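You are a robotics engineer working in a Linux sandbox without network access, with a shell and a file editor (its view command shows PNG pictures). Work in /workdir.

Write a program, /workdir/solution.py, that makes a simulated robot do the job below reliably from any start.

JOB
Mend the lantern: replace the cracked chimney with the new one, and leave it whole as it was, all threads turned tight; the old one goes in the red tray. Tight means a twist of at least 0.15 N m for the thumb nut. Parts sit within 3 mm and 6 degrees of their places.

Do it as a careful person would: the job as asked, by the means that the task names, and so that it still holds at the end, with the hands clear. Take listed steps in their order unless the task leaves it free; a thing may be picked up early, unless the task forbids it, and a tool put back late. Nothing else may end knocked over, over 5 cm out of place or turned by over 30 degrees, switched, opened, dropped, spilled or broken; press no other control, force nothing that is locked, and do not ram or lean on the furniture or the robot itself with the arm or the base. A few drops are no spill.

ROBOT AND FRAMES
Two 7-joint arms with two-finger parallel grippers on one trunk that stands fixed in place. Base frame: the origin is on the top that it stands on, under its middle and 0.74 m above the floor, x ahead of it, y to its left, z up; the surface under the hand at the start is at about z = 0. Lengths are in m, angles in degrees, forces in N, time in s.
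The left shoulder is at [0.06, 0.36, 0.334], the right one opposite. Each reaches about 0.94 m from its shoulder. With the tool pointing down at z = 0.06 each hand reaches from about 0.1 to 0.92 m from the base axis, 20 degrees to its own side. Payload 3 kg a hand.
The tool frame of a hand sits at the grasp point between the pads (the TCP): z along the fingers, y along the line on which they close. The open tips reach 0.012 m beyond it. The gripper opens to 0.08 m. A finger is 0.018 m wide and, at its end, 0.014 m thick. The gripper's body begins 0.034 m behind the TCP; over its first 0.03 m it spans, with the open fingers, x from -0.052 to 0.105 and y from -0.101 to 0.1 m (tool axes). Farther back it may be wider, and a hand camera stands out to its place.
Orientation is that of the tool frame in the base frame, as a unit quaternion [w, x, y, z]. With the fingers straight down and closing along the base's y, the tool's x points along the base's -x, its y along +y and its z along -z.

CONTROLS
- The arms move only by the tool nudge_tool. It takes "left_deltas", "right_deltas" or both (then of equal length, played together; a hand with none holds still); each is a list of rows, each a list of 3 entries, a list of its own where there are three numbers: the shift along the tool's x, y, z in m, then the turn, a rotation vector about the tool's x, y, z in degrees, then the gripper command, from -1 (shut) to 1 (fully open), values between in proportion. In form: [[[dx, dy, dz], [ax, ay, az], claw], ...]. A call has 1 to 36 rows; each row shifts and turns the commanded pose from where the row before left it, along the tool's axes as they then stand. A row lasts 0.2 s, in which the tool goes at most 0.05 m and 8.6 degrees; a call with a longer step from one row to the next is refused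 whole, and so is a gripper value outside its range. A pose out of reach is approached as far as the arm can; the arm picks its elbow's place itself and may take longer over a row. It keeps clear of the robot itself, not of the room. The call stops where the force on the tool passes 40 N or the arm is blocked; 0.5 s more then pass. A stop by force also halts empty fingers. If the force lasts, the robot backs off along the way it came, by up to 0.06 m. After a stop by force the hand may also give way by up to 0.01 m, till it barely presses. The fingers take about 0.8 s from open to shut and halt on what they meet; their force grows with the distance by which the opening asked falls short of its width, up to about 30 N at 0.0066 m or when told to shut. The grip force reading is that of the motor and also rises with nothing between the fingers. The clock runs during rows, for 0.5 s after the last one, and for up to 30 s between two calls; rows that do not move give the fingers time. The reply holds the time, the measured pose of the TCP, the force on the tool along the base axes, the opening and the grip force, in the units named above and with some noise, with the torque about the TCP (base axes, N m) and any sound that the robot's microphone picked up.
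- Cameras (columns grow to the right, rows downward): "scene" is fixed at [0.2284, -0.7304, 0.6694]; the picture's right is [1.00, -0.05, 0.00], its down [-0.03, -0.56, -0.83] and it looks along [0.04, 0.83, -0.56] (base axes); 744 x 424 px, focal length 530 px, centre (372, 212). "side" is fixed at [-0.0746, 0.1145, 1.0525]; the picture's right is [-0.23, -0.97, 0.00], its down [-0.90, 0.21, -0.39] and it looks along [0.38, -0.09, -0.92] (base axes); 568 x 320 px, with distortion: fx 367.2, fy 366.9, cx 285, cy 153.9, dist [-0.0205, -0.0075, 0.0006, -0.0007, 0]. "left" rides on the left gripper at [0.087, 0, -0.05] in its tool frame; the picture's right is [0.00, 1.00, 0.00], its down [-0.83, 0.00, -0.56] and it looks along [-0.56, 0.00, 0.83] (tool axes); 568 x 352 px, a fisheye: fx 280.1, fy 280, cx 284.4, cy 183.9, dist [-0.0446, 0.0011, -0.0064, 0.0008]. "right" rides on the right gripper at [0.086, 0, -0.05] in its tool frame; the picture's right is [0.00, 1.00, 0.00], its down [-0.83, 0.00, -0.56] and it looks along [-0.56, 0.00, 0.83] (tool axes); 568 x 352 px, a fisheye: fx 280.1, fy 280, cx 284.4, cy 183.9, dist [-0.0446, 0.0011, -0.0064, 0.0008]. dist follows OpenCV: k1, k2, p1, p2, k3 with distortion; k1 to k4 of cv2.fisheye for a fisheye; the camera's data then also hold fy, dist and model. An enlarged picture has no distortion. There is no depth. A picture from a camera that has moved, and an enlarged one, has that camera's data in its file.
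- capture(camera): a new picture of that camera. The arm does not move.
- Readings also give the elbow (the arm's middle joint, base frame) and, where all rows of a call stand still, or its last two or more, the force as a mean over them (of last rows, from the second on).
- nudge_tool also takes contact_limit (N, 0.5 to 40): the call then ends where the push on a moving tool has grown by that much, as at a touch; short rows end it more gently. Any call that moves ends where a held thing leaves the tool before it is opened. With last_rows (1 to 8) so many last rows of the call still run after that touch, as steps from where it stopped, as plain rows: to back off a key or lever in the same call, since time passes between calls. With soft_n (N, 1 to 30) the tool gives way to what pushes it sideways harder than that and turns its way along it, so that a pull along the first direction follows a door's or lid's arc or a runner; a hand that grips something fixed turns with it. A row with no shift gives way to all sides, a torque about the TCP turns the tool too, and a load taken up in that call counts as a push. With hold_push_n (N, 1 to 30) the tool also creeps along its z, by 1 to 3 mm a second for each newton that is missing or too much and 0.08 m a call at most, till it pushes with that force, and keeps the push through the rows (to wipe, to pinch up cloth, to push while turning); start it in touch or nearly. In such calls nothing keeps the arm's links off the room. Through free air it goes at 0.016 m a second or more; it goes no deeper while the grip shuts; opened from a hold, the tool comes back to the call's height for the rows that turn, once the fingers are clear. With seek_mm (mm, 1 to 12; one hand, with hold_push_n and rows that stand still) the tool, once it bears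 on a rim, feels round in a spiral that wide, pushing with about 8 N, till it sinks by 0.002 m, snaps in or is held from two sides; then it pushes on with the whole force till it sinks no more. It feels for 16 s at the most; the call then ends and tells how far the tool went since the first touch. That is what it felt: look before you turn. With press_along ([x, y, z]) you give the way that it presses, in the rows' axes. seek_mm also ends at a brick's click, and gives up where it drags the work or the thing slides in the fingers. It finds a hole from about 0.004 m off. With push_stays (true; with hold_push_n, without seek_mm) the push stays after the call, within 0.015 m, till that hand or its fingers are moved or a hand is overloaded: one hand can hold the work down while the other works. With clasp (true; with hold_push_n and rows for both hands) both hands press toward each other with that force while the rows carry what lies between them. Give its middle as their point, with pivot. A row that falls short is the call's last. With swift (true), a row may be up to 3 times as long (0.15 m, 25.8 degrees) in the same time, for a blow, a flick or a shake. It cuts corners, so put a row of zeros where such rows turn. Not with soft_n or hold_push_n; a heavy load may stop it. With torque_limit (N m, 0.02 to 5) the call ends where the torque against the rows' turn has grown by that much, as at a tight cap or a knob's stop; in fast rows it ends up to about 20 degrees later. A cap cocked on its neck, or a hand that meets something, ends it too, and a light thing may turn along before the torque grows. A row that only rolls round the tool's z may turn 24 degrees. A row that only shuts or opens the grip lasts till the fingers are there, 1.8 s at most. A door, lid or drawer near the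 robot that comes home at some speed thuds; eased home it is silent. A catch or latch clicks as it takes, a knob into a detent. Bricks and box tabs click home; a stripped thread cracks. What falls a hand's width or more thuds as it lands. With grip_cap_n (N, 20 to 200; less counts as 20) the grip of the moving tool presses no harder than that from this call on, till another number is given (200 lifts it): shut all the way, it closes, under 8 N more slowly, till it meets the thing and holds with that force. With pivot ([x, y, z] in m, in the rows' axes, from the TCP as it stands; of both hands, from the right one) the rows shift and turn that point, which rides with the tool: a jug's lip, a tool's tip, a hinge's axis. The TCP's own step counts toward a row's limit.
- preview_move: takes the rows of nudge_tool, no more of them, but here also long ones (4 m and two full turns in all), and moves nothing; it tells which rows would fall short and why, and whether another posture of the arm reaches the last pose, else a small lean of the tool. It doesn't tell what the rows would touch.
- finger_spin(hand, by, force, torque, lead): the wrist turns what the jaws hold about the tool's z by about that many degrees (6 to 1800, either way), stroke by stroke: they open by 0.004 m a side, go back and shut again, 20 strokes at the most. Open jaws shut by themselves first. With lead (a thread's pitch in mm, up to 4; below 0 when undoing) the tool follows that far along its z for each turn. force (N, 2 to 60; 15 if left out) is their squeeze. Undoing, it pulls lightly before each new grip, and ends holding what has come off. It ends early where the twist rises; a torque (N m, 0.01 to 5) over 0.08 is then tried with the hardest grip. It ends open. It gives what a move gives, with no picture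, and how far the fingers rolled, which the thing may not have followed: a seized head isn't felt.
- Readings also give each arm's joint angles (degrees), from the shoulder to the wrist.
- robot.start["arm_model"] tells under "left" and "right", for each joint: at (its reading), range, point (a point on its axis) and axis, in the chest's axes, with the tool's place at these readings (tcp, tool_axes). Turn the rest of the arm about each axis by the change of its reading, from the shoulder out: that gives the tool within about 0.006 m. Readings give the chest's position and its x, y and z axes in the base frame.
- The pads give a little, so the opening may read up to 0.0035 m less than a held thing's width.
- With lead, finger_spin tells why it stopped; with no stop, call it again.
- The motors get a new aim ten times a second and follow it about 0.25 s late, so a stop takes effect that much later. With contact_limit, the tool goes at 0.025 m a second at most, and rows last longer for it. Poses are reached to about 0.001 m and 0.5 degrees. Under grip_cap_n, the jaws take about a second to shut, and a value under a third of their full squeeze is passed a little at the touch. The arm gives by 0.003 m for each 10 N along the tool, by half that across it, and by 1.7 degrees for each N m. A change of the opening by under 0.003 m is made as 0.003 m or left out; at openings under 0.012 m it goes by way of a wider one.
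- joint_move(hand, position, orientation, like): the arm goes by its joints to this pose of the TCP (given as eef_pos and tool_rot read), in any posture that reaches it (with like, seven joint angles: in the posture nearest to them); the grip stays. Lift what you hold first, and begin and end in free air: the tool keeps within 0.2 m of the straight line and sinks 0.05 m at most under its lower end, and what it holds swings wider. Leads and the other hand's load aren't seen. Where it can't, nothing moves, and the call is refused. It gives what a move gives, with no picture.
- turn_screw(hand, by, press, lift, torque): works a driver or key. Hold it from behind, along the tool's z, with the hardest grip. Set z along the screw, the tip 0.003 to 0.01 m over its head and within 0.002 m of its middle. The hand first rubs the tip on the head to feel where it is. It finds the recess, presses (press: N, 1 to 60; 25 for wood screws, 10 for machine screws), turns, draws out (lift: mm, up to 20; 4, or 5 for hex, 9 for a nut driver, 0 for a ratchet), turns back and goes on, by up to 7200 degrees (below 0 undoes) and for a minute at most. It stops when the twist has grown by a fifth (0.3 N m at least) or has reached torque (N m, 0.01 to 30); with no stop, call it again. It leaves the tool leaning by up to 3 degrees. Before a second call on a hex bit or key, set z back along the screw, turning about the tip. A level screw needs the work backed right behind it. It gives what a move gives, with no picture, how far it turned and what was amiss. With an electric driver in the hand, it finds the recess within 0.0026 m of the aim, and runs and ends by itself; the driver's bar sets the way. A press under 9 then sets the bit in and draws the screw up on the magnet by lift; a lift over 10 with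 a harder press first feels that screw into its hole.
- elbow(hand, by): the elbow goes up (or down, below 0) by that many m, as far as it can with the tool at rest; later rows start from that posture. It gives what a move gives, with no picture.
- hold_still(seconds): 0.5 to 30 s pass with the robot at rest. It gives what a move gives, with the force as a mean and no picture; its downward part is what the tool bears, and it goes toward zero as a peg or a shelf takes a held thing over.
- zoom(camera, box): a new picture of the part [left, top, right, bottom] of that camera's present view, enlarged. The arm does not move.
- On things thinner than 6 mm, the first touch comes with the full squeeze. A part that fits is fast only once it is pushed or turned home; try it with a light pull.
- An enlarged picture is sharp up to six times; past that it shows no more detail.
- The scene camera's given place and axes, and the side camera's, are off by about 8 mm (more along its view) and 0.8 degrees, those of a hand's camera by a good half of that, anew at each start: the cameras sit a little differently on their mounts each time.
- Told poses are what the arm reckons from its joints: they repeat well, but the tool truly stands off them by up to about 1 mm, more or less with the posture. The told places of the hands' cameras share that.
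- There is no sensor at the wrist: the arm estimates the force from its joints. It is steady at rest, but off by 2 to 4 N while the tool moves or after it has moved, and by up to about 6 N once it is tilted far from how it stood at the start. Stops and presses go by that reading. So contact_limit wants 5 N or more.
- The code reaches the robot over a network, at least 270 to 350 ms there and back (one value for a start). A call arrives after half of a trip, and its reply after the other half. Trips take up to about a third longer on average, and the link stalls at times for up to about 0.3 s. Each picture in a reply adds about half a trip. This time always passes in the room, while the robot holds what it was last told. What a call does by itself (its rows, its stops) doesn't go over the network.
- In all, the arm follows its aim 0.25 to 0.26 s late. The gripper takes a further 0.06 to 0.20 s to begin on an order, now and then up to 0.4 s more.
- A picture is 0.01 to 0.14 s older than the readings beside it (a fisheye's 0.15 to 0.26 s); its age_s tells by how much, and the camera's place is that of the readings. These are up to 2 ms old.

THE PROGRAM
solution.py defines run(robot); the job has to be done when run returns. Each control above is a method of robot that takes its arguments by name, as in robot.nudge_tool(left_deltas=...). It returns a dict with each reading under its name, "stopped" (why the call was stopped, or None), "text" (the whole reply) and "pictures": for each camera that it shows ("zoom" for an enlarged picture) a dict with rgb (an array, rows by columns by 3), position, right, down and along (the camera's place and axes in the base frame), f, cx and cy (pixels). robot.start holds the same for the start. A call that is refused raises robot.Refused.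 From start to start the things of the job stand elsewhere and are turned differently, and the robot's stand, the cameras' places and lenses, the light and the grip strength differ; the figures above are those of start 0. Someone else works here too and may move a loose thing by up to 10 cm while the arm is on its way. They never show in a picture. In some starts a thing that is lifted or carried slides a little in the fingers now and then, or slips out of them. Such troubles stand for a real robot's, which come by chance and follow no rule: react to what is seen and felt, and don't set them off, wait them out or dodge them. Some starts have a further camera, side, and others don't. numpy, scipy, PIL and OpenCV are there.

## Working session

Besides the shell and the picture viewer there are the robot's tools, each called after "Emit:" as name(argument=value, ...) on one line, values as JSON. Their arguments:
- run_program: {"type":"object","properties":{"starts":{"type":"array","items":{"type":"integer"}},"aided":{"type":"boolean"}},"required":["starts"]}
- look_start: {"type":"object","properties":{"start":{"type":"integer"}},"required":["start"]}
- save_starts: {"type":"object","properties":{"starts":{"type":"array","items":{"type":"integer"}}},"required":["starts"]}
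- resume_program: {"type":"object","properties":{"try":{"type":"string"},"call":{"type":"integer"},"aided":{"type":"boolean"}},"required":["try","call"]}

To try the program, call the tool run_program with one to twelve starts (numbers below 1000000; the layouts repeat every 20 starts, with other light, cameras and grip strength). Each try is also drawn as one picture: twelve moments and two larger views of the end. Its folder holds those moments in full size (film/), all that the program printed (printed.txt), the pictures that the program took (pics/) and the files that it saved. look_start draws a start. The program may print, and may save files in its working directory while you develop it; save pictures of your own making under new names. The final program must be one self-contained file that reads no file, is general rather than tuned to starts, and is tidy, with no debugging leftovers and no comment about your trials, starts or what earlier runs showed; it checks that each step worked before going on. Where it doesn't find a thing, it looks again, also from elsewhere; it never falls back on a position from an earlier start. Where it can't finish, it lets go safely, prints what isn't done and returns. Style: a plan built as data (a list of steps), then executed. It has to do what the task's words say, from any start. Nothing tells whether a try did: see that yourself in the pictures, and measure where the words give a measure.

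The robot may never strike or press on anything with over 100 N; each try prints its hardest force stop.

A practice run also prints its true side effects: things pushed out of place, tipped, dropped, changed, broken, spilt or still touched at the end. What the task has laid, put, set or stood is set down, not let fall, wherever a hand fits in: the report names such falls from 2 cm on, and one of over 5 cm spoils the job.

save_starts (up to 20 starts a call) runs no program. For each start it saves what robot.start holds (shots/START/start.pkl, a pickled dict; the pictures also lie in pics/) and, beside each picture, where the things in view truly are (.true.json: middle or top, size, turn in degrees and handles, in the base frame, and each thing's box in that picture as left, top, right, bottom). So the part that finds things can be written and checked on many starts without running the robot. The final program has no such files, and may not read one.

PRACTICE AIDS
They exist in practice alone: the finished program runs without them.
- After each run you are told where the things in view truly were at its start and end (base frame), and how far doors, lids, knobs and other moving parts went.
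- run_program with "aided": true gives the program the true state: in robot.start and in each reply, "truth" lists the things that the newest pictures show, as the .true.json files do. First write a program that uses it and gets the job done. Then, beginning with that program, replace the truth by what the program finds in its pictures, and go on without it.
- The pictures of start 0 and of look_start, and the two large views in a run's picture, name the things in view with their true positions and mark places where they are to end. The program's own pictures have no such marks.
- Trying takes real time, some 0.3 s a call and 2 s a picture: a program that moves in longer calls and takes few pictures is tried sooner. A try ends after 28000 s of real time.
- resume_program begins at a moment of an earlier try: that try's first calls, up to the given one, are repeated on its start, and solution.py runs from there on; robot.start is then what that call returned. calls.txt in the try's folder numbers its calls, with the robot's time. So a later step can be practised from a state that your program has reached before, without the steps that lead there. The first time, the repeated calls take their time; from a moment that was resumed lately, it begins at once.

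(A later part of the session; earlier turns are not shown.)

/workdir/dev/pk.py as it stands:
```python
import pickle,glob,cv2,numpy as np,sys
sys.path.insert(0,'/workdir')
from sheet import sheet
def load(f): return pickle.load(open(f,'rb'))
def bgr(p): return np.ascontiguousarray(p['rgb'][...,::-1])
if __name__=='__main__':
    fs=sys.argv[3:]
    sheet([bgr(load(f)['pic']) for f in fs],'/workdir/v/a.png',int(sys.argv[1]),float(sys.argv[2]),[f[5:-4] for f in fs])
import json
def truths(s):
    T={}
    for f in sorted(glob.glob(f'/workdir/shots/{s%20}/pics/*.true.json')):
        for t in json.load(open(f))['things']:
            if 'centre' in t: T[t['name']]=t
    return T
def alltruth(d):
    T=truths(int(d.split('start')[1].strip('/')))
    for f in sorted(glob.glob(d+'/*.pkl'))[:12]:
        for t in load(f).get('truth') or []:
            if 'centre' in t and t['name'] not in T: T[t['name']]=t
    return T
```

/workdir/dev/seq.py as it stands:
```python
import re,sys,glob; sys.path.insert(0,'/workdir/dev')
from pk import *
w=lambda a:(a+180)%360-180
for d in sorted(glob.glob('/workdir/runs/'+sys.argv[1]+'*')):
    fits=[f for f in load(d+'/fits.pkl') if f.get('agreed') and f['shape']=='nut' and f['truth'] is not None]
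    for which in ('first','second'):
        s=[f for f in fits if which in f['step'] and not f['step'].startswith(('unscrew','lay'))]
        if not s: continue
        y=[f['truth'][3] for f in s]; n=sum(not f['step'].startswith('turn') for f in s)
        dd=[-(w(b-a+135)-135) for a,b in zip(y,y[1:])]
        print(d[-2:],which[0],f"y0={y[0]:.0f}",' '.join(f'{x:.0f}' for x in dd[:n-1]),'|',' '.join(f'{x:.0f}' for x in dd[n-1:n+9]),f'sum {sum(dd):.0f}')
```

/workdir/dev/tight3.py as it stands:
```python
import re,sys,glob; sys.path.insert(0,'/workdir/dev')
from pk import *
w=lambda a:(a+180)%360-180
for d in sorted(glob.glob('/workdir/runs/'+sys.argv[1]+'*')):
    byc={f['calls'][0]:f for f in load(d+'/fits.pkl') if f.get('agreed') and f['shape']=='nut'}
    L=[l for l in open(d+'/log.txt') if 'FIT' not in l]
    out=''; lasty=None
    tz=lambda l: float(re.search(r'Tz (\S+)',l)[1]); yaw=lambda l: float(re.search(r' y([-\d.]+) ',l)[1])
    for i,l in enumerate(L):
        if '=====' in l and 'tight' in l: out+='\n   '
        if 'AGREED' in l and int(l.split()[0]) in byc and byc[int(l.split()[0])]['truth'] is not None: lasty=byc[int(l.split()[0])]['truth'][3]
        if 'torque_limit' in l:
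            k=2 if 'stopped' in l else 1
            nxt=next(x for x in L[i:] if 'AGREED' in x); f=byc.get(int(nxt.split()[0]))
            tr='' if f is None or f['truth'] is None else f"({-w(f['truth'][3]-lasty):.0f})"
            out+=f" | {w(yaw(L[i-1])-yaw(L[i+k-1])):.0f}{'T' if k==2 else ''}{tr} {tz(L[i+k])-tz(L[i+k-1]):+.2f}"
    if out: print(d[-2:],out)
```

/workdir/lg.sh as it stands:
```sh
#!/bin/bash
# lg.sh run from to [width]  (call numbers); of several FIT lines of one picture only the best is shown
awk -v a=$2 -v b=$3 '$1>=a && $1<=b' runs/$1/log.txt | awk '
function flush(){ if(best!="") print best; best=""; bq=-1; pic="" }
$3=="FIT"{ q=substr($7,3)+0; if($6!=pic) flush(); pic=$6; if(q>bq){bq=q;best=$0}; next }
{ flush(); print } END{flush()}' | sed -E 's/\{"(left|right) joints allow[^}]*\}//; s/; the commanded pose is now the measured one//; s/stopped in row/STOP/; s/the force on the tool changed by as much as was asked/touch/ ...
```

Emit:
run_program(starts=[64,65,66,67,68,69,70,71,72,73,74,75], aided=true)

```text
start 64: the program ran to its end; ended at 1247 s after 618 calls; force stops 0; side effects: none; picture: runs/035_start64/film.png
truly, at the start (base frame, m): lantern foot middle [0.308, 0.038, 0.077], turned -119.0 degrees; new chimney middle [0.308, -0.207, 0.067], turned -92.0 degrees; lantern hood middle [0.308, 0.038, 0.179], turned -119.0 degrees; thumb nut middle [0.335, 0.087, 0.153], turned -119.0 degrees; thumb nut middle [0.281, -0.011, 0.153], turned -119.0 degrees; cracked chimney middle [0.308, 0.038, 0.08], turned -119.0 degrees; red tray top [0.277, 0.324, 0.005], turned -85.0 degrees; lantern leaflet middle [0.529, 0.047, 0.133], turned -82.0 degrees
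truly, at the end (base frame, m): lantern foot middle [0.305, 0.039, 0.077], turned -114.0 degrees; new chimney middle [0.306, 0.039, 0.08], turned -130.0 degrees; lantern hood middle [0.306, 0.039, 0.179], turned -114.0 degrees; thumb nut middle [0.329, 0.09, 0.153], turned 144.0 degrees; thumb nut middle [0.282, -0.012, 0.153], turned 144.0 degrees; cracked chimney middle [0.276, 0.33, 0.067], turned -27.0 degrees; red tray top [0.277, 0.324, 0.005], turned -85.0 degrees; blender speed dial middle [0.447, 0.85, 0.27], turned to 0.0 degrees (shut 0.0, open 120.0); breakfast plate middle [0.295, 0.83, 0.196], turned 0.0 degrees; blender middle [0.54, 0.85, 0.26], turned -90.0 degrees
truly, parts that move: blender speed dial turns from 0 (shut) to 120 (open) degrees: 0 at the start, 0 to 0 on the way, 0 at the end
calibrate the left hand's camera: the hood is not seen where it should be
calibrate the left hand's camera: the hood is not seen where it should be
The second thumb nut bears 0.32 N m.
The first thumb nut bears 0.24 N m.
The lantern is mended.

start 65: the program ran to its end; ended at 1181 s after 583 calls; force stops 0; side effects: none; picture: runs/035_start65/film.png
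truly, at the start (base frame, m): lantern foot middle [0.471, 0.141, 0.077], turned 162.0 degrees; new chimney middle [0.172, -0.012, 0.067], turned -180.0 degrees; lantern hood middle [0.471, 0.141, 0.179], turned 162.0 degrees; thumb nut middle [0.524, 0.124, 0.153], turned 162.0 degrees; thumb nut middle [0.417, 0.159, 0.153], turned 162.0 degrees; cracked chimney middle [0.471, 0.141, 0.08], turned 162.0 degrees; red tray top [0.727, 0.002, 0.005], turned -173.0 degrees; lantern leaflet middle [0.383, -0.244, 0.133], turned -166.0 degrees; red tray middle [0.727, 0.002, 0.015], turned -173.0 degrees
truly, at the end (base frame, m): lantern foot middle [0.47, 0.14, 0.077], turned 159.0 degrees; new chimney middle [0.47, 0.14, 0.08], turned -119.0 degrees; lantern hood middle [0.47, 0.141, 0.179], turned 159.0 degrees; thumb nut middle [0.522, 0.12, 0.153], turned 55.0 degrees; thumb nut middle [0.417, 0.16, 0.153], turned 56.0 degrees; cracked chimney middle [0.728, -0.003, 0.067], turned 142.0 degrees; red tray top [0.727, 0.002, 0.005], turned -173.0 degrees
The second thumb nut bears 0.45 N m.
The first thumb nut bears 0.49 N m.
The lantern is mended.

start 66: the program ran to its end; ended at 1282 s after 648 calls; force stops 0; side effects: none; picture: runs/035_start66/film.png
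truly, at the start (base frame, m): lantern foot middle [0.499, 0.107, 0.077], turned 156.0 degrees; new chimney middle [0.212, 0.004, 0.067], turned -157.0 degrees; lantern hood middle [0.499, 0.107, 0.179], turned 156.0 degrees; thumb nut middle [0.551, 0.085, 0.153], turned 156.0 degrees; thumb nut middle [0.448, 0.13, 0.153], turned 156.0 degrees; cracked chimney middle [0.499, 0.107, 0.08], turned 156.0 degrees; red tray top [0.716, 0.038, 0.005], turned -156.0 degrees; lantern leaflet middle [0.491, -0.239, 0.133], turned 174.0 degrees
truly, at the end (base frame, m): lantern foot middle [0.501, 0.105, 0.077], turned 159.0 degrees; new chimney middle [0.501, 0.106, 0.08], turned -103.0 degrees; lantern hood middle [0.501, 0.106, 0.179], turned 159.0 degrees; thumb nut middle [0.553, 0.085, 0.153], turned 56.0 degrees; thumb nut middle [0.449, 0.125, 0.153], turned -122.0 degrees; cracked chimney middle [0.714, 0.037, 0.067], turned 145.0 degrees; red tray top [0.716, 0.038, 0.005], turned -156.0 degrees
The second thumb nut bears 0.27 N m.
The first thumb nut bears 0.39 N m.
The lantern is mended.

start 67: the program ran to its end; ended at 1214 s after 604 calls; force stops 0; side effects: none; picture: runs/035_start67/film.png
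truly, at the start (base frame, m): lantern foot middle [0.181, 0.045, 0.077], turned -89.0 degrees; new chimney middle [0.326, -0.31, 0.067], turned -105.0 degrees; lantern hood middle [0.181, 0.045, 0.179], turned -89.0 degrees; thumb nut middle [0.18, 0.101, 0.153], turned -89.0 degrees; thumb nut middle [0.182, -0.011, 0.153], turned -89.0 degrees; cracked chimney middle [0.181, 0.045, 0.08], turned -89.0 degrees; red tray top [0.323, 0.298, 0.005], turned -68.0 degrees; lantern leaflet middle [0.591, -0.017, 0.133], turned -86.0 degrees; red tray middle [0.323, 0.298, 0.015], turned -68.0 degrees
truly, at the end (base frame, m): lantern foot middle [0.177, 0.049, 0.077], turned -83.0 degrees; new chimney middle [0.177, 0.049, 0.08], turned -110.0 degrees; lantern hood middle [0.177, 0.048, 0.179], turned -83.0 degrees; thumb nut middle [0.171, 0.105, 0.153], turned -125.0 degrees; thumb nut middle [0.184, -0.006, 0.153], turned 3.0 degrees; cracked chimney middle [0.325, 0.3, 0.067], turned -100.0 degrees; red tray top [0.323, 0.298, 0.005], turned -68.0 degrees; blender speed dial middle [0.497, 0.8, 0.27], turned to 0.0 degrees (shut 0.0, open 120.0); breakfast plate middle [0.345, 0.78, 0.196], turned 0.0 degrees; blender middle [0.59, 0.8, 0.26], turned -90.0 degrees
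truly, parts that move: blender speed dial turns from 0 (shut) to 120 (open) degrees: 0 at the start, 0 to 0 on the way, 0 at the end
start the first thumb nut on its stud: the fingers did not close on the first thumb nut
The second thumb nut bears 0.37 N m.
The first thumb nut bears 0.35 N m.
The lantern is mended.

start 68: the program ran to its end; ended at 1328 s after 655 calls; force stops 0; side effects: none; picture: runs/035_start68/film.png
truly, at the start (base frame, m): lantern foot middle [0.246, 0.053, 0.077], turned -105.0 degrees; new chimney middle [0.342, -0.269, 0.067], turned -105.0 degrees; lantern hood middle [0.246, 0.053, 0.179], turned -105.0 degrees; thumb nut middle [0.26, 0.107, 0.153], turned -105.0 degrees; thumb nut middle [0.232, -0.001, 0.153], turned -105.0 degrees; cracked chimney middle [0.246, 0.053, 0.08], turned -105.0 degrees; red tray top [0.343, 0.265, 0.005], turned -94.0 degrees; lantern leaflet middle [0.599, -0.026, 0.133], turned -96.0 degrees; blender jug middle [0.59, 0.775, 0.438], turned -90.0 degrees; red tray middle [0.343, 0.265, 0.015], turned -94.0 degrees; blender plug middle [0.733, 0.72, 0.28], turned -90.0 degrees
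truly, at the end (base frame, m): lantern foot middle [0.246, 0.051, 0.077], turned -108.0 degrees; new chimney middle [0.245, 0.051, 0.08], turned -61.0 degrees; lantern hood middle [0.245, 0.051, 0.179], turned -108.0 degrees; thumb nut middle [0.263, 0.105, 0.153], turned 153.0 degrees; thumb nut middle [0.229, -0.002, 0.153], turned 151.0 degrees; cracked chimney middle [0.342, 0.262, 0.067], turned -99.0 degrees; red tray top [0.343, 0.265, 0.005], turned -94.0 degrees; blender middle [0.59, 0.8, 0.26], turned -90.0 degrees
truly, parts that move: blender speed dial turns from 0 (shut) to 120 (open) degrees: 0 at the start, 0 to 0 on the way, 0 at the end
The second thumb nut bears 0.35 N m.
The first thumb nut bears 0.30 N m.
The lantern is mended.

start 69: the program ran to its end; ended at 1705 s after 837 calls; force stops 0; side effects: none; picture: runs/035_start69/film.png
truly, at the start (base frame, m): lantern foot middle [0.274, 0.017, 0.077], turned -82.0 degrees; new chimney middle [0.343, -0.227, 0.067], turned -74.0 degrees; lantern hood middle [0.274, 0.017, 0.179], turned -82.0 degrees; thumb nut middle [0.265, 0.073, 0.153], turned -82.0 degrees; thumb nut middle [0.282, -0.038, 0.153], turned -82.0 degrees; cracked chimney middle [0.274, 0.017, 0.08], turned -82.0 degrees; red tray top [0.349, 0.271, 0.005], turned -95.0 degrees; lantern leaflet middle [0.582, 0.096, 0.133], turned -95.0 degrees; red tray middle [0.349, 0.271, 0.015], turned -95.0 degrees; blender plug middle [0.733, 0.72, 0.28], turned -90.0 degrees
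truly, at the end (base frame, m): lantern foot middle [0.273, 0.018, 0.077], turned -81.0 degrees; new chimney middle [0.343, -0.227, 0.067], turned -74.0 degrees; lantern hood middle [0.272, 0.018, 0.179], turned -81.0 degrees; thumb nut middle [0.581, -0.221, 0.007], turned 105.0 degrees; thumb nut middle [0.259, -0.021, 0.152], turned -55.0 degrees; cracked chimney middle [0.273, 0.018, 0.08], turned -81.0 degrees; red tray top [0.349, 0.271, 0.005], turned -95.0 degrees; blender jug middle [0.59, 0.775, 0.438], turned -90.0 degrees; blender speed dial middle [0.497, 0.8, 0.27], turned to 0.0 degrees (shut 0.0, open 120.0); breakfast plate middle [0.345, 0.78, 0.196], turned 0.0 degrees; blender middle [0.59, 0.8, 0.26], turned -90.0 degrees
truly, parts that move: blender speed dial turns from 0 (shut) to 120 (open) degrees: 0 at the start, 0 to 0 on the way, 0 at the end
lay the second thumb nut aside: the left arm was stopped: stopped in row 5 (left hand): the held thing left the tool; the commanded pose is now the measured one
lay the second thumb nut aside: the second thumb nut is not to be found
lay the second thumb nut aside: the second thumb nut is not to be found
lay the second thumb nut aside: the second thumb nut is not to be found
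lay the second thumb nut aside: the second thumb nut is not to be found
lay the second thumb nut aside: the second thumb nut is not to be found
lay the second thumb nut aside: the second thumb nut is not to be found
lay the second thumb nut aside: the second thumb nut is not to be found
Not done: lay the second thumb nut aside; take off the hood and lay it aside; stand the cracked chimney in the red tray; seat the new chimney in the lantern; put the hood back on; start the first thumb nut on its stud; screw the first thumb nut down; start the second thumb nut on its stud; screw the second thumb nut down; turn the second thumb nut tight; turn the first thumb nut tight; see that the cracked chimney is in the red tray; take the hands clear.

start 70: the program ran to its end; ended at 1196 s after 575 calls; force stops 0; side effects: none; picture: runs/035_start70/film.png
truly, at the start (base frame, m): lantern foot middle [0.285, 0.014, 0.077], turned -114.0 degrees; new chimney middle [0.347, -0.29, 0.067], turned -70.0 degrees; lantern hood middle [0.285, 0.014, 0.179], turned -114.0 degrees; thumb nut middle [0.308, 0.065, 0.153], turned -114.0 degrees; thumb nut middle [0.262, -0.037, 0.153], turned -114.0 degrees; cracked chimney middle [0.285, 0.014, 0.08], turned -114.0 degrees; red tray top [0.309, 0.248, 0.005], turned -82.0 degrees; lantern leaflet middle [0.586, 0.022, 0.133], turned -85.0 degrees
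truly, at the end (base frame, m): lantern foot middle [0.281, 0.016, 0.077], turned -109.0 degrees; new chimney middle [0.28, 0.016, 0.08], turned -22.0 degrees; lantern hood middle [0.28, 0.015, 0.179], turned -109.0 degrees; thumb nut middle [0.299, 0.069, 0.153], turned 147.0 degrees; thumb nut middle [0.263, -0.037, 0.153], turned -36.0 degrees; cracked chimney middle [0.308, 0.252, 0.067], turned -102.0 degrees; red tray top [0.309, 0.248, 0.005], turned -82.0 degrees; blender jug middle [0.59, 0.775, 0.438], turned -90.0 degrees; blender speed dial middle [0.497, 0.8, 0.27], turned to 0.0 degrees (shut 0.0, open 120.0); breakfast plate middle [0.345, 0.78, 0.196], turned 0.0 degrees; blender lid middle [0.59, 0.8, 0.547], turned -90.0 degrees; blender middle [0.59, 0.8, 0.26], turned -90.0 degrees
truly, parts that move: blender speed dial turns from 0 (shut) to 120 (open) degrees: 0 at the start, 0 to 0 on the way, 0 at the end
The second thumb nut bears 0.38 N m.
The first thumb nut bears 0.41 N m.
The lantern is mended.

start 71: the program ran to its end; ended at 1246 s after 612 calls; force stops 0; side effects: none; picture: runs/035_start71/film.png
truly, at the start (base frame, m): lantern foot middle [0.251, -0.019, 0.077], turned -43.0 degrees; new chimney middle [0.355, -0.307, 0.067], turned -98.0 degrees; lantern hood middle [0.251, -0.019, 0.179], turned -43.0 degrees; thumb nut middle [0.21, 0.019, 0.153], turned -43.0 degrees; thumb nut middle [0.292, -0.057, 0.153], turned -43.0 degrees; cracked chimney middle [0.251, -0.019, 0.08], turned -43.0 degrees; red tray top [0.309, 0.263, 0.005], turned -87.0 degrees; lantern leaflet middle [0.607, -0.017, 0.133], turned -87.0 degrees; red tray middle [0.309, 0.263, 0.015], turned -87.0 degrees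; spares tray middle [0.33, -0.273, 0.006], turned -98.0 degrees
truly, at the end (base frame, m): lantern foot middle [0.248, -0.017, 0.077], turned -49.0 degrees; new chimney middle [0.248, -0.016, 0.08], turned -58.0 degrees; lantern hood middle [0.248, -0.016, 0.179], turned -48.0 degrees; thumb nut middle [0.211, 0.025, 0.153], turned -128.0 degrees; thumb nut middle [0.285, -0.059, 0.153], turned 28.0 degrees; cracked chimney middle [0.306, 0.265, 0.067], turned -31.0 degrees; red tray top [0.309, 0.263, 0.005], turned -87.0 degrees; breakfast plate middle [0.345, 0.78, 0.196], turned 0.0 degrees; blender middle [0.59, 0.8, 0.26], turned -90.0 degrees
truly, parts that move: blender speed dial turns from 0 (shut) to 120 (open) degrees: 0 at the start, 0 to 0 on the way, 0 at the end
The second thumb nut bears 0.40 N m.
The first thumb nut bears 0.30 N m.
The lantern is mended.

start 72: the program ran to its end; ended at 1591 s after 760 calls; force stops 0; side effects: none; picture: runs/035_start72/film.png
truly, at the start (base frame, m): lantern foot middle [0.505, -0.111, 0.077], turned 71.0 degrees; new chimney middle [0.411, 0.19, 0.067], turned 97.0 degrees; lantern hood middle [0.505, -0.111, 0.179], turned 71.0 degrees; thumb nut middle [0.487, -0.164, 0.153], turned 71.0 degrees; thumb nut middle [0.524, -0.058, 0.153], turned 71.0 degrees; cracked chimney middle [0.505, -0.111, 0.08], turned 71.0 degrees; red tray top [0.378, -0.378, 0.005], turned 105.0 degrees; spares tray middle [0.445, 0.164, 0.006], turned 97.0 degrees; red tray middle [0.378, -0.378, 0.015], turned 105.0 degrees
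truly, at the end (base frame, m): lantern foot middle [0.499, -0.106, 0.077], turned 59.0 degrees; new chimney middle [0.5, -0.105, 0.08], turned 80.0 degrees; lantern hood middle [0.499, -0.106, 0.179], turned 59.0 degrees; thumb nut middle [0.471, -0.154, 0.153], turned 138.0 degrees; thumb nut middle [0.528, -0.058, 0.153], turned -42.0 degrees; cracked chimney middle [0.379, -0.377, 0.067], turned -102.0 degrees; red tray top [0.378, -0.378, 0.005], turned 105.0 degrees; blender jug middle [0.16, -0.875, 0.438], turned 90.0 degrees
stand the cracked chimney in the red tray: the right arm was stopped: stopped in row 7 (right hand): the held thing left the tool; the commanded pose is now the measured one
stand the cracked chimney in the red tray: the cracked chimney rests -4 mm off its height
stand the cracked chimney in the red tray: the cracked chimney rests -4 mm off its height
The second thumb nut bears 0.32 N m.
The first thumb nut bears 0.34 N m.
The lantern is mended.

start 73: the program ran to its end; ended at 1338 s after 675 calls; force stops 0; side effects: none; picture: runs/035_start73/film.png
truly, at the start (base frame, m): lantern foot middle [0.456, 0.123, 0.077], turned 156.0 degrees; new chimney middle [0.171, -0.008, 0.067], turned -178.0 degrees; lantern hood middle [0.456, 0.123, 0.179], turned 156.0 degrees; thumb nut middle [0.507, 0.1, 0.153], turned 156.0 degrees; thumb nut middle [0.405, 0.146, 0.153], turned 156.0 degrees; cracked chimney middle [0.456, 0.123, 0.08], turned 156.0 degrees; red tray top [0.73, -0.022, 0.005], turned 179.0 degrees; red tray middle [0.73, -0.022, 0.015], turned 179.0 degrees; lantern leaflet middle [0.373, -0.242, 0.133], turned -169.0 degrees
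truly, at the end (base frame, m): lantern foot middle [0.46, 0.134, 0.077], turned 155.0 degrees; new chimney middle [0.46, 0.135, 0.08], turned -120.0 degrees; lantern hood middle [0.461, 0.134, 0.179], turned 155.0 degrees; thumb nut middle [0.511, 0.11, 0.153], turned 51.0 degrees; thumb nut middle [0.409, 0.157, 0.153], turned 51.0 degrees; cracked chimney middle [0.732, -0.02, 0.067], turned 107.0 degrees; red tray top [0.73, -0.022, 0.005], turned 179.0 degrees
The second thumb nut bears 0.33 N m.
The first thumb nut bears 0.36 N m.
The lantern is mended.

start 74: the program ran to its end; ended at 1119 s after 553 calls; force stops 0; side effects: none; picture: runs/035_start74/film.png
truly, at the start (base frame, m): lantern foot middle [0.459, 0.113, 0.077], turned 146.0 degrees; new chimney middle [0.195, -0.018, 0.067], turned -173.0 degrees; lantern hood middle [0.459, 0.113, 0.179], turned 146.0 degrees; thumb nut middle [0.505, 0.081, 0.153], turned 146.0 degrees; thumb nut middle [0.412, 0.144, 0.153], turned 146.0 degrees; cracked chimney middle [0.459, 0.113, 0.08], turned 146.0 degrees; red tray top [0.742, 0.04, 0.005], turned 159.0 degrees; lantern leaflet middle [0.38, -0.245, 0.133], turned 177.0 degrees; spares tray middle [0.221, 0.016, 0.006], turned -173.0 degrees
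truly, at the end (base frame, m): lantern foot middle [0.456, 0.11, 0.077], turned 142.0 degrees; new chimney middle [0.456, 0.111, 0.08], turned -131.0 degrees; lantern hood middle [0.455, 0.109, 0.179], turned 142.0 degrees; thumb nut middle [0.5, 0.075, 0.153], turned 40.0 degrees; thumb nut middle [0.412, 0.144, 0.153], turned 39.0 degrees; cracked chimney middle [0.743, 0.036, 0.067], turned 144.0 degrees; red tray top [0.742, 0.04, 0.005], turned 159.0 degrees
The second thumb nut bears 0.36 N m.
The first thumb nut bears 0.31 N m.
The lantern is mended.

start 75: the program ran to its end; ended at 1159 s after 587 calls; force stops 0; side effects: none; picture: runs/035_start75/film.png
truly, at the start (base frame, m): lantern foot middle [0.507, -0.029, 0.077], turned 56.0 degrees; new chimney middle [0.406, 0.222, 0.067], turned 83.0 degrees; lantern hood middle [0.507, -0.029, 0.179], turned 56.0 degrees; thumb nut middle [0.475, -0.075, 0.153], turned 56.0 degrees; thumb nut middle [0.538, 0.018, 0.153], turned 56.0 degrees; cracked chimney middle [0.507, -0.029, 0.08], turned 56.0 degrees; red tray top [0.423, -0.334, 0.005], turned 107.0 degrees; red tray middle [0.423, -0.334, 0.015], turned 107.0 degrees
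truly, at the end (base frame, m): lantern foot middle [0.508, -0.026, 0.077], turned 53.0 degrees; new chimney middle [0.509, -0.026, 0.08], turned 57.0 degrees; lantern hood middle [0.507, -0.025, 0.179], turned 53.0 degrees; thumb nut middle [0.474, -0.071, 0.153], turned -50.0 degrees; thumb nut middle [0.541, 0.019, 0.153], turned -51.0 degrees; cracked chimney middle [0.427, -0.333, 0.067], turned 16.0 degrees; red tray top [0.423, -0.334, 0.005], turned 107.0 degrees; breakfast plate middle [0.405, -0.83, 0.196], turned -180.0 degrees
The second thumb nut bears 0.33 N m.
The first thumb nut bears 0.40 N m.
The lantern is mended.
```

```bash
cd /workdir && cp -r src src_035 && python3 dev/tight3.py 035; python3 dev/seq.py 035 | sed -E 's/( 1[5-9][0-9]){4,}/ .../' | awk '{print $1,$2,$(NF-1),$NF}' | tr '\n' ';'; echo; python3 dev/starts.py 035 | cut -c1-130
```

```text
64 
    | 90(90) -0.22 | 90(90) -0.08 | 50T(50) +0.01 | 53T(46) -0.11 | 18T(4) -0.23 | 20T(-0) -0.20 | 19T(-0) -0.32
    | 90(88) -0.21 | 17T(10) -0.21 | 20T(-0) -0.23 | 19T(-0) -0.24
65 
    | 90(89) -0.07 | 90(89) -0.02 | 18T(18) +0.02 | 36T(37) -0.01 | 45T(46) -0.45 | 23T(1) -0.28
    | 70T(71) +0.03 | 90(90) -0.02 | 90(90) +0.00 | 47T(34) -0.49 | 21T(-0) -0.28
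66 
    | 90(89) +0.10 | 90(89) -0.17 | 90(90) -0.03 | 90(90) +0.07 | 90(89) -0.09 | 17T(11) -0.19 | 17T(-0) -0.19 | 54T(1) -0.17 | 22T(-0) -0.27 | 22T(-0) -0.26
    | 89(86) -0.39 | 17T(10) -0.18 | 20T(-0) -0.18 | 20T(-0) -0.22 | 23T(-0) -0.22 | 21T(1) -0.14 | 22T(-0) -0.17 | 19T(-0) -0.23
67 
    | 98T(93) -0.37 | 18T(1) -0.29
    | 90(89) -0.01 | 90(89) -0.01 | 90(90) -0.01 | 90(89) -0.01 | 98T(96) -0.32 | 17T(4) -0.35
68 
    | 90(89) -0.09 | 24T(13) -0.19 | 17T(-0) -0.35 | 27T(-0) -0.18 | 56T(1) -0.25
    | 30T(29) +0.00 | 90(89) +0.11 | 90(90) +0.04 | 90(90) -0.18 | 73T(73) +0.00 | 18T(18) +0.03 | 71T(67) -0.30 | 17T(-0) -0.10 | 18T(-0) +0.03 | 17T(-0) -0.18 | 18T(-0) -0.19 | 18T(-0) -0.24
70 
    | 90(90) -0.01 | 90(89) +0.00 | 90(90) -0.16 | 17T(13) -0.36 | 26T(2) -0.38
    | 90(88) -0.13 | 17T(12) -0.23 | 17T(-0) -0.41
71 
    | 90(89) -0.22 | 17T(11) -0.40 | 21T(-0) -0.37
    | 90(92) -0.08 | 90(90) +0.05 | 90(89) -0.13 | 22T(23) -0.02 | 90(91) -0.09 | 90(91) -0.03 | 23T(26) -0.03 | 90(90) -0.02 | 40T(42) +0.00 | 17T(14) -0.30 | 33T(6) -0.27
72 
    | 78T(78) +0.01 | 35T(34) +0.02 | 45T(46) -0.01 | 90(90) +0.10 | 44T(31) -0.32 | 23T(1) -0.15 | 20T(-0) -0.28
    | 90(91) -0.01 | 90(91) +0.03 | 90(90) -0.13 | 17T(11) -0.17 | 89(-0) -0.05 | 20T(1) -0.15 | 17T(-0) -0.27 | 22T(1) -0.19 | 20T(-0) -0.34
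73 
    | 90(90) -0.04 | 90(90) -0.02 | 90(89) -0.16 | 17T(9) -0.21 | 17T(-0) -0.22 | 19T(-0) -0.18 | 18T(-0) -0.19 | 18T(-0) -0.33 | 17T(-0) -0.24
    | 90(90) +0.00 | 90(89) -0.02 | 90(90) +0.02 | 90(90) -0.03 | 90(90) -0.02 | 17T(14) -0.36 | 26T(1) -0.27
74 
    | 98T(94) -0.26 | 17T(5) -0.36
    | 90(91) +0.01 | 90(90) +0.02 | 30T(31) -0.01 | 74T(71) -0.31 | 23T(2) -0.26
75 
    | 90(90) -0.02 | 90(90) +0.03 | 97T(94) -0.24 | 17T(7) -0.33
    | 90(91) -0.01 | 90(89) -0.01 | 90(90) -0.01 | 17T(14) -0.40 | 26T(1) -0.19 | 24T(-0) -0.24
64 f sum 2081;64 s sum 2081;65 f sum 2086;65 s sum 2083;66 f sum 2080;66 s sum 2082;67 f sum 2082;67 s sum 2086;68 f sum 2083;68 s sum 2085;70 f sum 2083;70 s sum 2087;71 f sum 2092;71 s sum 2083;72 f sum 2089;72 s sum 2083;73 f sum 2081;73 s sum 2078;74 f sum 2086;74 s sum 2083;75 f sum 2087;75 s sum 2084;
035_start64 357 r n 1 studz 146.7 off [-0.4  0.2] gap 0.1 piv [ 0.2  0.6 16. ] dz -0.2 Fz 0.9 2.5 [ -0.3   0.3 152.3]
035_start64 449 l n 1 studz 146.1 off [-0.9  0.1] gap -0.1 piv [-0.1  0.7 13.9] dz -0.3 Fz -0.9 1.1 [ -1.2  -0.5 151.7]
035_start65 341 r n 1 studz 146.1 off [-0.7 -0.3] gap -0.1 piv [-0.8 -0.8 15.3] dz -0.1 Fz 0.5 2.8 [2.000e-01 1.000e-01 1.523e+02]
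035_start65 422 l n 1 studz 146.0 off [-0.3 -0.4] gap 0.4 piv [ 1.2  0.1 14.6] dz -0.3 Fz 2.1 5.5 [1.00e-01 1.00e-01 1.52e+02]
035_start66 345 r n 1 studz 146.5 off [ 0.5 -0.4] gap 0.5 piv [ 0.7  0.1 14.7] dz -0.5 Fz -0.8 1.9 [ -0.8  -0.6 152.6]
035_start66 426 l n 1 studz 145.9 off [0.  0.2] gap -0.1 piv [-0.3  0.5 16.2] dz -0.2 Fz 1.5 4.0 [3.000e-01 1.000e-01 1.515e+02]
035_start67 365 r n 1 studz 145.8 off [-1.1  0.9] gap -0.2 piv [-3.1  0.6 15.9] dz -0.2 Fz 1.3 1.8 [ -0.8   0.7 151.6]
035_start67 451 l n 1 studz 146.4 off [-0.1 -0.3] gap -0.2 piv [-0.8 -0.  15.6] dz -0.3 Fz -0.4 5.3 [ -0.6  -0.4 152.3]
035_start68 342 r n 1 studz 145.7 off [ 0.2 -0.2] gap 0.7 piv [-0.1  0.6 14.7] dz 0.1 Fz 1.5 4.5 [-1.000e-01  1.000e-01  1.516e+02
035_start68 421 l n 1 studz 146.1 off [-0.7 -0.3] gap 0.5 piv [-0.6 -0.5 14.7] dz -0.3 Fz 0.3 4.0 [-9.00e-01  1.00e-01  1.52e+02]
035_start70 340 r n 1 studz 146.6 off [0.3 1.3] gap -0.3 piv [-1.2  0.5 15.2] dz -0.4 Fz 0.7 0.6 [  0.6   0.8 152.3]
035_start70 429 l n 1 studz 146.1 off [-1.8  0.1] gap 0.4 piv [-0.4 -0.2 15.7] dz -0.3 Fz 0.2 3.3 [-2.000e+00  1.000e-01  1.521e+0
035_start71 345 r n 1 studz 144.8 off [-0.7  0. ] gap 0.5 piv [-0.  -1.1 15.1] dz -0.2 Fz 0.8 3.7 [ -0.2  -0.2 151.2]
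035_start71 416 l n 1 studz 146.3 off [-0.4 -0.3] gap 0.3 piv [-0.7  0.6 15.6] dz -0.4 Fz 0.6 2.2 [-1.000e-01 -2.000e-01  1.525e+0
035_start72 461 r n 1 studz 146.2 off [-0.4  1.1] gap -0.3 piv [-0.4 -0.9 13.9] dz -0.7 Fz -0.3 2.7 [ -0.2   0.2 152.1]
035_start72 549 l n 1 studz 146.4 off [-0.3 -0.2] gap 0.2 piv [-0.9 -0.2 14.7] dz -0.2 Fz -2.8 0.3 [0.000e+00 1.000e-01 1.524e+02]
035_start73 368 r n 1 studz 145.5 off [-0.6 -0.4] gap 0.6 piv [ 1.5 -0.7 15. ] dz 0.6 Fz 0.4 5.9 [ -1.1  -0.7 151.6]
035_start73 447 l n 1 studz 145.9 off [-0.5  0. ] gap 0.5 piv [ 0.1  0.7 15. ] dz -0.2 Fz 0.3 -0.1 [1.000e-01 0.000e+00 1.518e+02]
035_start74 338 r n 1 studz 146.4 off [-0.2  0. ] gap 0.3 piv [ 0.4 -0.6 14.8] dz -0.4 Fz 1.2 3.0 [ -0.7  -0.4 152.4]
035_start74 417 l n 1 studz 146.3 off [ 0.4 -0.4] gap 0.0 piv [-0.  -0.  15.5] dz -0.3 Fz 1.7 3.7 [-1.000e-01 -7.000e-01  1.523e+0
035_start75 347 r n 1 studz 146.0 off [0.5 0. ] gap -0.1 piv [ 0.1 -0.8 14.6] dz -0.4 Fz 0.5 3.6 [ 4.00e-01 -1.00e-01  1.52e+02]
035_start75 427 l n 1 studz 146.4 off [ 0.2 -0.7] gap -0.3 piv [ 0.2  0.1 15.2] dz -0.4 Fz -1.2 2.5 [ 1.00e-01 -1.00e-01  1.52e+02
```

```bash
cd /workdir && n=$(grep -m1 "held thing left" runs/035_start69/log.txt | awk '{print $1}'); ./lg.sh 035_start69 $((n-6)) $((n+22)) 210 | grep -v "not seen there" | head -50
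```

```text
 205 413.3 l 4 [281.8,-37.0,167.7] y-126.4 j7=-65.1 F [2.5,0.3,0.2] gap 0.0326 0.1 
 206 413.3 FIT nut pic 81 q=0.90 [282.2,-36.7,152.5,0.0] err [0.2,0.3,0.5] 80 tilt 0.0
 206 413.3 AGREED [282.1,-36.5,152.4,0.0] err [0.1,0.5,0.4] 80 tilt 0.0
 207 415.0 l 1 d[0.0] cap200 [281.8,-37.0,167.6] y-126.0 j7=-64.6 F [2.6,0.8,0.8] gap 0.0226 42.5 
 208 417.6 l 9 [282.0,-36.8,193.0] y-126.0 j7=-67.2 F [2.4,0.1,-0.2] gap 0.0226 42.3 
 209 417.6 FIT stud pic 82 q=0.93 [281.0,-38.6,144.7,0.0] err [-0.8,-1.3,-1.3] 81 tilt 0.0
 209 417.6 ===== lay the second thumb nut aside
 209 417.6 SPOT left 50 [500.0,400.0] -40; 48 [430.0,440.0] -33;
 209 417.6 SPOT right 52 [480.0,-370.0] 44; 58 [560.0,-350.0] 46;
 209 417.6 SPOT left 50 [500.0,400.0] -40; 48 [430.0,440.0] -33;
 211 420.3 l 6 [282.1,-37.5,268.6] y-125.9 j7=-71.4 F [1.2,-0.2,-1.3] gap 0.0 32.8 STOP 5 (left hand): the held thing left the tool 
 211 420.3 TROUBLE the left arm was stopped: STOP 5 (left hand): the held thing left the tool
 212 421.5 l 1 d[0.0] [282.0,-37.5,268.7] y-125.9 j7=-71.3 F [2.6,-0.8,-1.1] gap 0.012 0.1 
 213 422.6 l 1 d[-0.1,-0.0,33.4] [282.0,-37.3,301.9] y-126.0 j7=-72.4 F [2.7,0.4,-1.5] gap 0.012 0.0 
 214 426.3 l 15 [360.0,500.0,449.6] y-70.2 j7=-83.5 F [2.8,-1.7,-0.6] gap 0.012 0.1 
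 215 429.6 r 12 [280.6,-37.0,367.6] y100.2 j7=-59.1 F [0.4,-0.4,1.2] gap 0.0323 0.0 
 216 429.6 SCAN NUT [83] [512.4,95.4]:0.69 [504.9,-74.6]:0.62 [302.4,112.9]:0.62
 216 429.6 SCAN NUT [83] [64.9,-74.6,146.0,0.0]:0.74 [67.4,12.9,146.0,0.0]:0.73 [519.9,137.9,146.0,0.0]:0.70
 217 429.6 FIT nut pic 84 q=0.17 [249.3,59.8,156.6,0.0,-19.5,8.8] err [-9.7,80.8,11.6] 55 tilt 178.0
 218 429.6 FIT nut pic 85 q=0.02 [300.0,105.3,18.1,0.0] err [41.0,126.3,-126.9] 55 tilt 178.0
 219 429.6 FIT nut pic 86 q=0.14 [206.7,183.4,-12.4,0.0] err [-52.3,204.4,-157.4] 55 tilt 178.0
 220 429.6 FIT nut pic 87 q=0.25 [534.3,157.7,-14.3,0.0] err [275.3,178.7,-159.3] 55 tilt 178.0
 221 429.6 FIT nut pic 88 q=0.29 [513.9,93.1,-13.5,0.0,31.4,22.4] err [254.9,114.1,-158.5] 55 tilt 178.0
 222 429.6 FIT nut pic 89 q=0.19 [510.0,-75.5,-5.5,0.0,3.2,8.3] err [-71.0,145.5,-5.5] 75 tilt 0.0
 223 429.6 FIT nut pic 90 q=0.20 [506.1,22.8,18.4,0.0] err [-74.9,243.8,18.4] 75 tilt 0.0
 224 446.3 r 12 [281.3,-36.1,368.4] y-169.3 j7=-141.2 F [0.2,-0.8,1.3] gap 0.0323 0.1 
 225 446.3 SCAN NUT [91] [254.9,140.4]:0.78 [174.9,125.4]:0.74 [204.9,-59.6]:0.67
 225 446.3 SCAN NUT [91] [89.9,-44.6,146.0,0.0]:0.77 [92.4,37.9,146.0,0.0]:0.65 [244.9,72.9,146.0,0.0]:0.60
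 226 446.3 FIT nut pic 92 q=0.16 [254.5,139.5,-2.2,0.0] err [-4.5,160.5,-147.2] 55 tilt 178.0
 227 446.3 FIT nut pic 93 q=0.23 [89.4,-39.2,149.7,0.0,-21.8,6.3] err [-169.6,-18.2,4.7] 55 tilt 178.0
 228 446.3 FIT nut pic 94 q=0.14 [173.6,126.3,-2.1,0.0] err [-85.4,147.3,-147.1] 55 tilt 178.0
 229 446.3 FIT nut pic 95 q=0.16 [202.7,-62.3,2.1,0.0] err [-56.3,-41.3,-142.9] 55 tilt 178.0
 230 446.3 FIT nut pic 96 q=0.23 [80.6,36.2,136.8,0.0,-32.9,1.5] err [-178.4,57.2,-8.2] 55 tilt 178.0
 231 446.3 FIT nut pic 97 q=0.16 [250.8,73.6,149.7,0.0,-14.7,21.3] err [-8.2,94.6,4.7] 55 tilt 178.0
 232 446.3 FIT nut pic 98 q=0.11 [369.3,183.5,-3.4,0.0,10.0,-23.2] err [110.3,204.5,-148.4] 55 tilt 178.0
 233 446.3 FIT nut pic 99 q=0.31 [263.6,34.1,162.4,0.0,-22.6,14.6] err [4.6,55.1,17.4] 55 tilt 178.0
```

```bash
cd /workdir && cat dev/show.py dev/lib.py dev/offl.py && python3 dev/show.py 2 1.6 035_start69 83r 91r && cat src/b_view.py
```

```text
# show.py cols scale run idx... [run idx...]   (idx 'e' = last film frame, 'r' suffix = raw)
from lib import *
if os.path.exists('/workdir/v/a.png'): os.remove('/workdir/v/a.png')
ims=[];labs=[]
for a in sys.argv[3:]:
    if 'start' in a: run=a; F=fits_of(run); continue
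    if a[0]=='f': ims.append(cv2.resize(cv2.imread(sorted(glob.glob(f'/workdir/runs/{run}/film/*'))[int(a[1:])]),(568,324))); labs.append(a); continue
    i=int(a.rstrip('r')); f=[f for f in F if i in f['pics'] and 'pose' in f and not f.get('agreed')]
    if f and a[-1]!='r':
        f=f[-1]; ims.append(draw(View(picture(run,i),f['mount']),shape_of(f),f['pose'])); labs.append(f"{run[9:]} {i} {f['shape']} {f['q']:.2f}")
    else: ims.append(bgr(picture(run,i))); labs.append(f'{run[9:]} {i}')
sheet(ims,'/workdir/v/a.png',int(sys.argv[1]),float(sys.argv[2]),labs)
import sys; sys.path.insert(0,'/workdir/dev')
from pk import *
import os,time
for _f in sorted(glob.glob('/workdir/src/[a-e]_*.py')): exec(open(_f).read())
tumbled_outline, lying_outline, on_edge_outline = (k.shape.outline for k in (LYING_HOOD, LYING_CHIMNEY, NUT_ON_EDGE))
np.set_printoptions(precision=3,suppress=True,linewidth=200)
def draw(view,shape=None,pose=None,matches=(),up=1):
    im=cv2.resize(bgr(view.picture),None,fx=up,fy=up,interpolation=cv2.INTER_CUBIC)
    q=lambda u:tuple(int(v) for v in np.round(((np.clip(u,-5000,5000)+0.5)*up-0.5)*16))
    if shape:
        for u in outline_in(view,shape,pose)[1]: cv2.circle(im,q(u),12,(255,0,255),-1,cv2.LINE_AA,4)
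    for m in matches:
        if m.view is view:
            for u,w in zip(m.pixels,m.weights):
                if w>0.2: cv2.circle(im,q(u),8,(255,255,0),-1,cv2.LINE_AA,4)
    return im
def mm(p): return np.r_[np.array(p[:3])*1000,p[3:]].round(2)
def picture(run,idx):
    fs=[f for f in sorted(glob.glob(f'/workdir/runs/{run}/pics/*.png'),key=lambda f:int(os.path.basename(f).split('_')[0])) if '/000_' not in f]
    f=fs[idx-1]; j=json.load(open(f[:-4]+'.json'))
    p={k:(np.array(v) if isinstance(v,list) else v) for k,v in j.items()}; p['rgb']=cv2.imread(f)[...,::-1].copy(); return p
def fits_of(run): return load(f'/workdir/runs/{run}/fits.pkl')
def views_of(run,f): return [View(picture(run,i),f['mount']) for i in f['pics']]
def shape_of(f): return Shape(globals()[f['shape']+'_outline'],f['cell'],0)
def refit(run,f): return measure(views_of(run,f)[-1],shape_of(f),f['guess'],Slack(*f['slack']))
# offline: loads a saved state into a Job with a mock robot
import sys, os, glob, pickle, zlib
os.chdir('/tmp')
exec(open('/workdir/solution.py').read())
def _log(*a): pass
class Mock:
    Refused = KeyError
    def __init__(s, start): s.start = start
    def preview_move(s, **k): return {'text': 'ok'}
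def job_at(run, index):
    for i, call, blob in pickle.load(open(f'/workdir/runs/{run}/states.pkl', 'rb')):
        if i == index:
            st = pickle.loads(zlib.decompress(blob)); job = _Job(Mock(st['start'])); _restore(job, st); job.use = lambda arm: arm
            return job
def runs(*prefixes): return [os.path.basename(d) for p in prefixes for d in sorted(glob.glob(f'/workdir/runs/{p}*'))]


# ---------------------------------------------------------------- pictures

class Camera:
    """A camera as it was told. mount corrects it: a shift (m) and a turn (degrees) in its own axes."""

    def __init__(self, picture, mount=np.zeros(6)):
        self.picture = picture
        self.size = np.array(picture["rgb"].shape[1::-1])
        self.set_mount(mount)

    def set_mount(self, mount):
        told = np.column_stack([self.picture[key] for key in ("right", "down", "along")])
        self.eye = self.picture["position"] + told @ mount[:3]
        self.axes = told @ Rotation.from_rotvec(mount[3:], degrees=True).as_matrix()

    def project(self, points):
        cam = self.picture
        x, y, z = np.moveaxis((points - self.eye) @ self.axes, -1, 0)
        k = cam.get("dist")
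        if cam.get("model") == "fisheye":
            r = np.hypot(x, y) + 1e-9
            t = np.minimum(np.arctan2(r, z), 1.4)
            bend = t * (1 + k[0] * t**2 + k[1] * t**4 + k[2] * t**6 + k[3] * t**8) / r
            x, y = x * bend, y * bend
        else:
            x, y = x / np.maximum(z, 1e-3), y / np.maximum(z, 1e-3)
            if k is not None:
                r2 = np.minimum(x * x + y * y, 2.0)
                bend = 1 + k[0] * r2 + k[1] * r2**2 + k[4] * r2**3
                x, y = x * bend, y * bend
        return np.stack([cam["f"] * x + cam["cx"], cam.get("fy", cam["f"]) * y + cam["cy"]], -1)

    def shows(self, pixels, margin=2.0):
        return np.all((pixels > margin) & (pixels < self.size - 1 - margin), axis=-1)

    def scale(self, point):
        """Pixels to the metre at a point."""
        side = np.cross(point - self.eye, self.axes[:, 1])
        ends = self.project(np.array([point, point + MM * side / np.linalg.norm(side)]))
        return np.linalg.norm(ends[1] - ends[0]) / MM


class View(Camera):
    """A camera with its picture."""

    def __init__(self, picture, mount=np.zeros(6)):
        super().__init__(picture, mount)
        self.log = np.log(picture["rgb"].astype(np.float32) + 12)
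        red, green, blue = cv2.split(self.log)
        self.tones = cv2.merge([(red + green + blue) / 3, 1.2 * (red - green), 0.8 * (green - blue)])

    def smooth(self, sigma):
        return cv2.GaussianBlur(self.tones, (0, 0), sigma)

    def grain(self, sigma):
        """Edge directions as (cos 2a, sin 2a), fading where there is no edge."""
        tones = self.smooth(sigma)
        gx, gy = (cv2.Sobel(tones, cv2.CV_32F, *d, scale=sigma / 8) for d in ((1, 0), (0, 1)))
        xx, yy, xy = (gx * gx).sum(-1), (gy * gy).sum(-1), (gx * gy).sum(-1)
        return cv2.merge([xx - yy, 2 * xy]) / (xx + yy + 0.04**2)[..., None]

    def colour(self, name):
        """How well each pixel fits the named colour, from 0 to 1."""
        red, green, blue = cv2.split(cv2.GaussianBlur(self.log, (0, 0), 0.7))
        warm, yellow = red - green, green - blue
        if name == "green":
            return ramp(-warm, -0.02, 0.1) * ramp(yellow, 0.05, 0.13)
        if name == "red":
            return ramp(warm - yellow, 0.1, 0.3) * ramp(warm, 0.3, 0.45)
        if name == "wood":
            return (ramp(warm, 0.06, 0.13) * ramp(yellow, 0.22, 0.3) * ramp(warm - yellow, 0.1, 0.0)
                    * ramp(yellow, 0.85, 0.7) * ramp(green, 3.9, 4.2))
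        if name == "not wood":
            return 1 - self.colour("wood")
        if name == "dark":
            return ramp(red, 4.85, 4.55) * ramp(warm, 0.2, 0.08)
        window = {"pale": 21, "milky": 151, "brass": 45}[name]
        around = np.log(cv2.medianBlur(np.ascontiguousarray(self.picture["rgb"]), window) + np.float32(12))
        if name == "brass":
            return ramp(np.abs(self.log - around).max(-1), 0.08, 0.25) * ramp(yellow, 0.05, 0.15)
        return ramp(blue - around[..., 2], 0.04, 0.25 if name == "pale" else 0.5)


def sample(image, pixels):
    """Reads an image at a 2-d array of pixel positions."""
    return cv2.remap(image, pixels.astype(np.float32), None, cv2.INTER_LINEAR)
```

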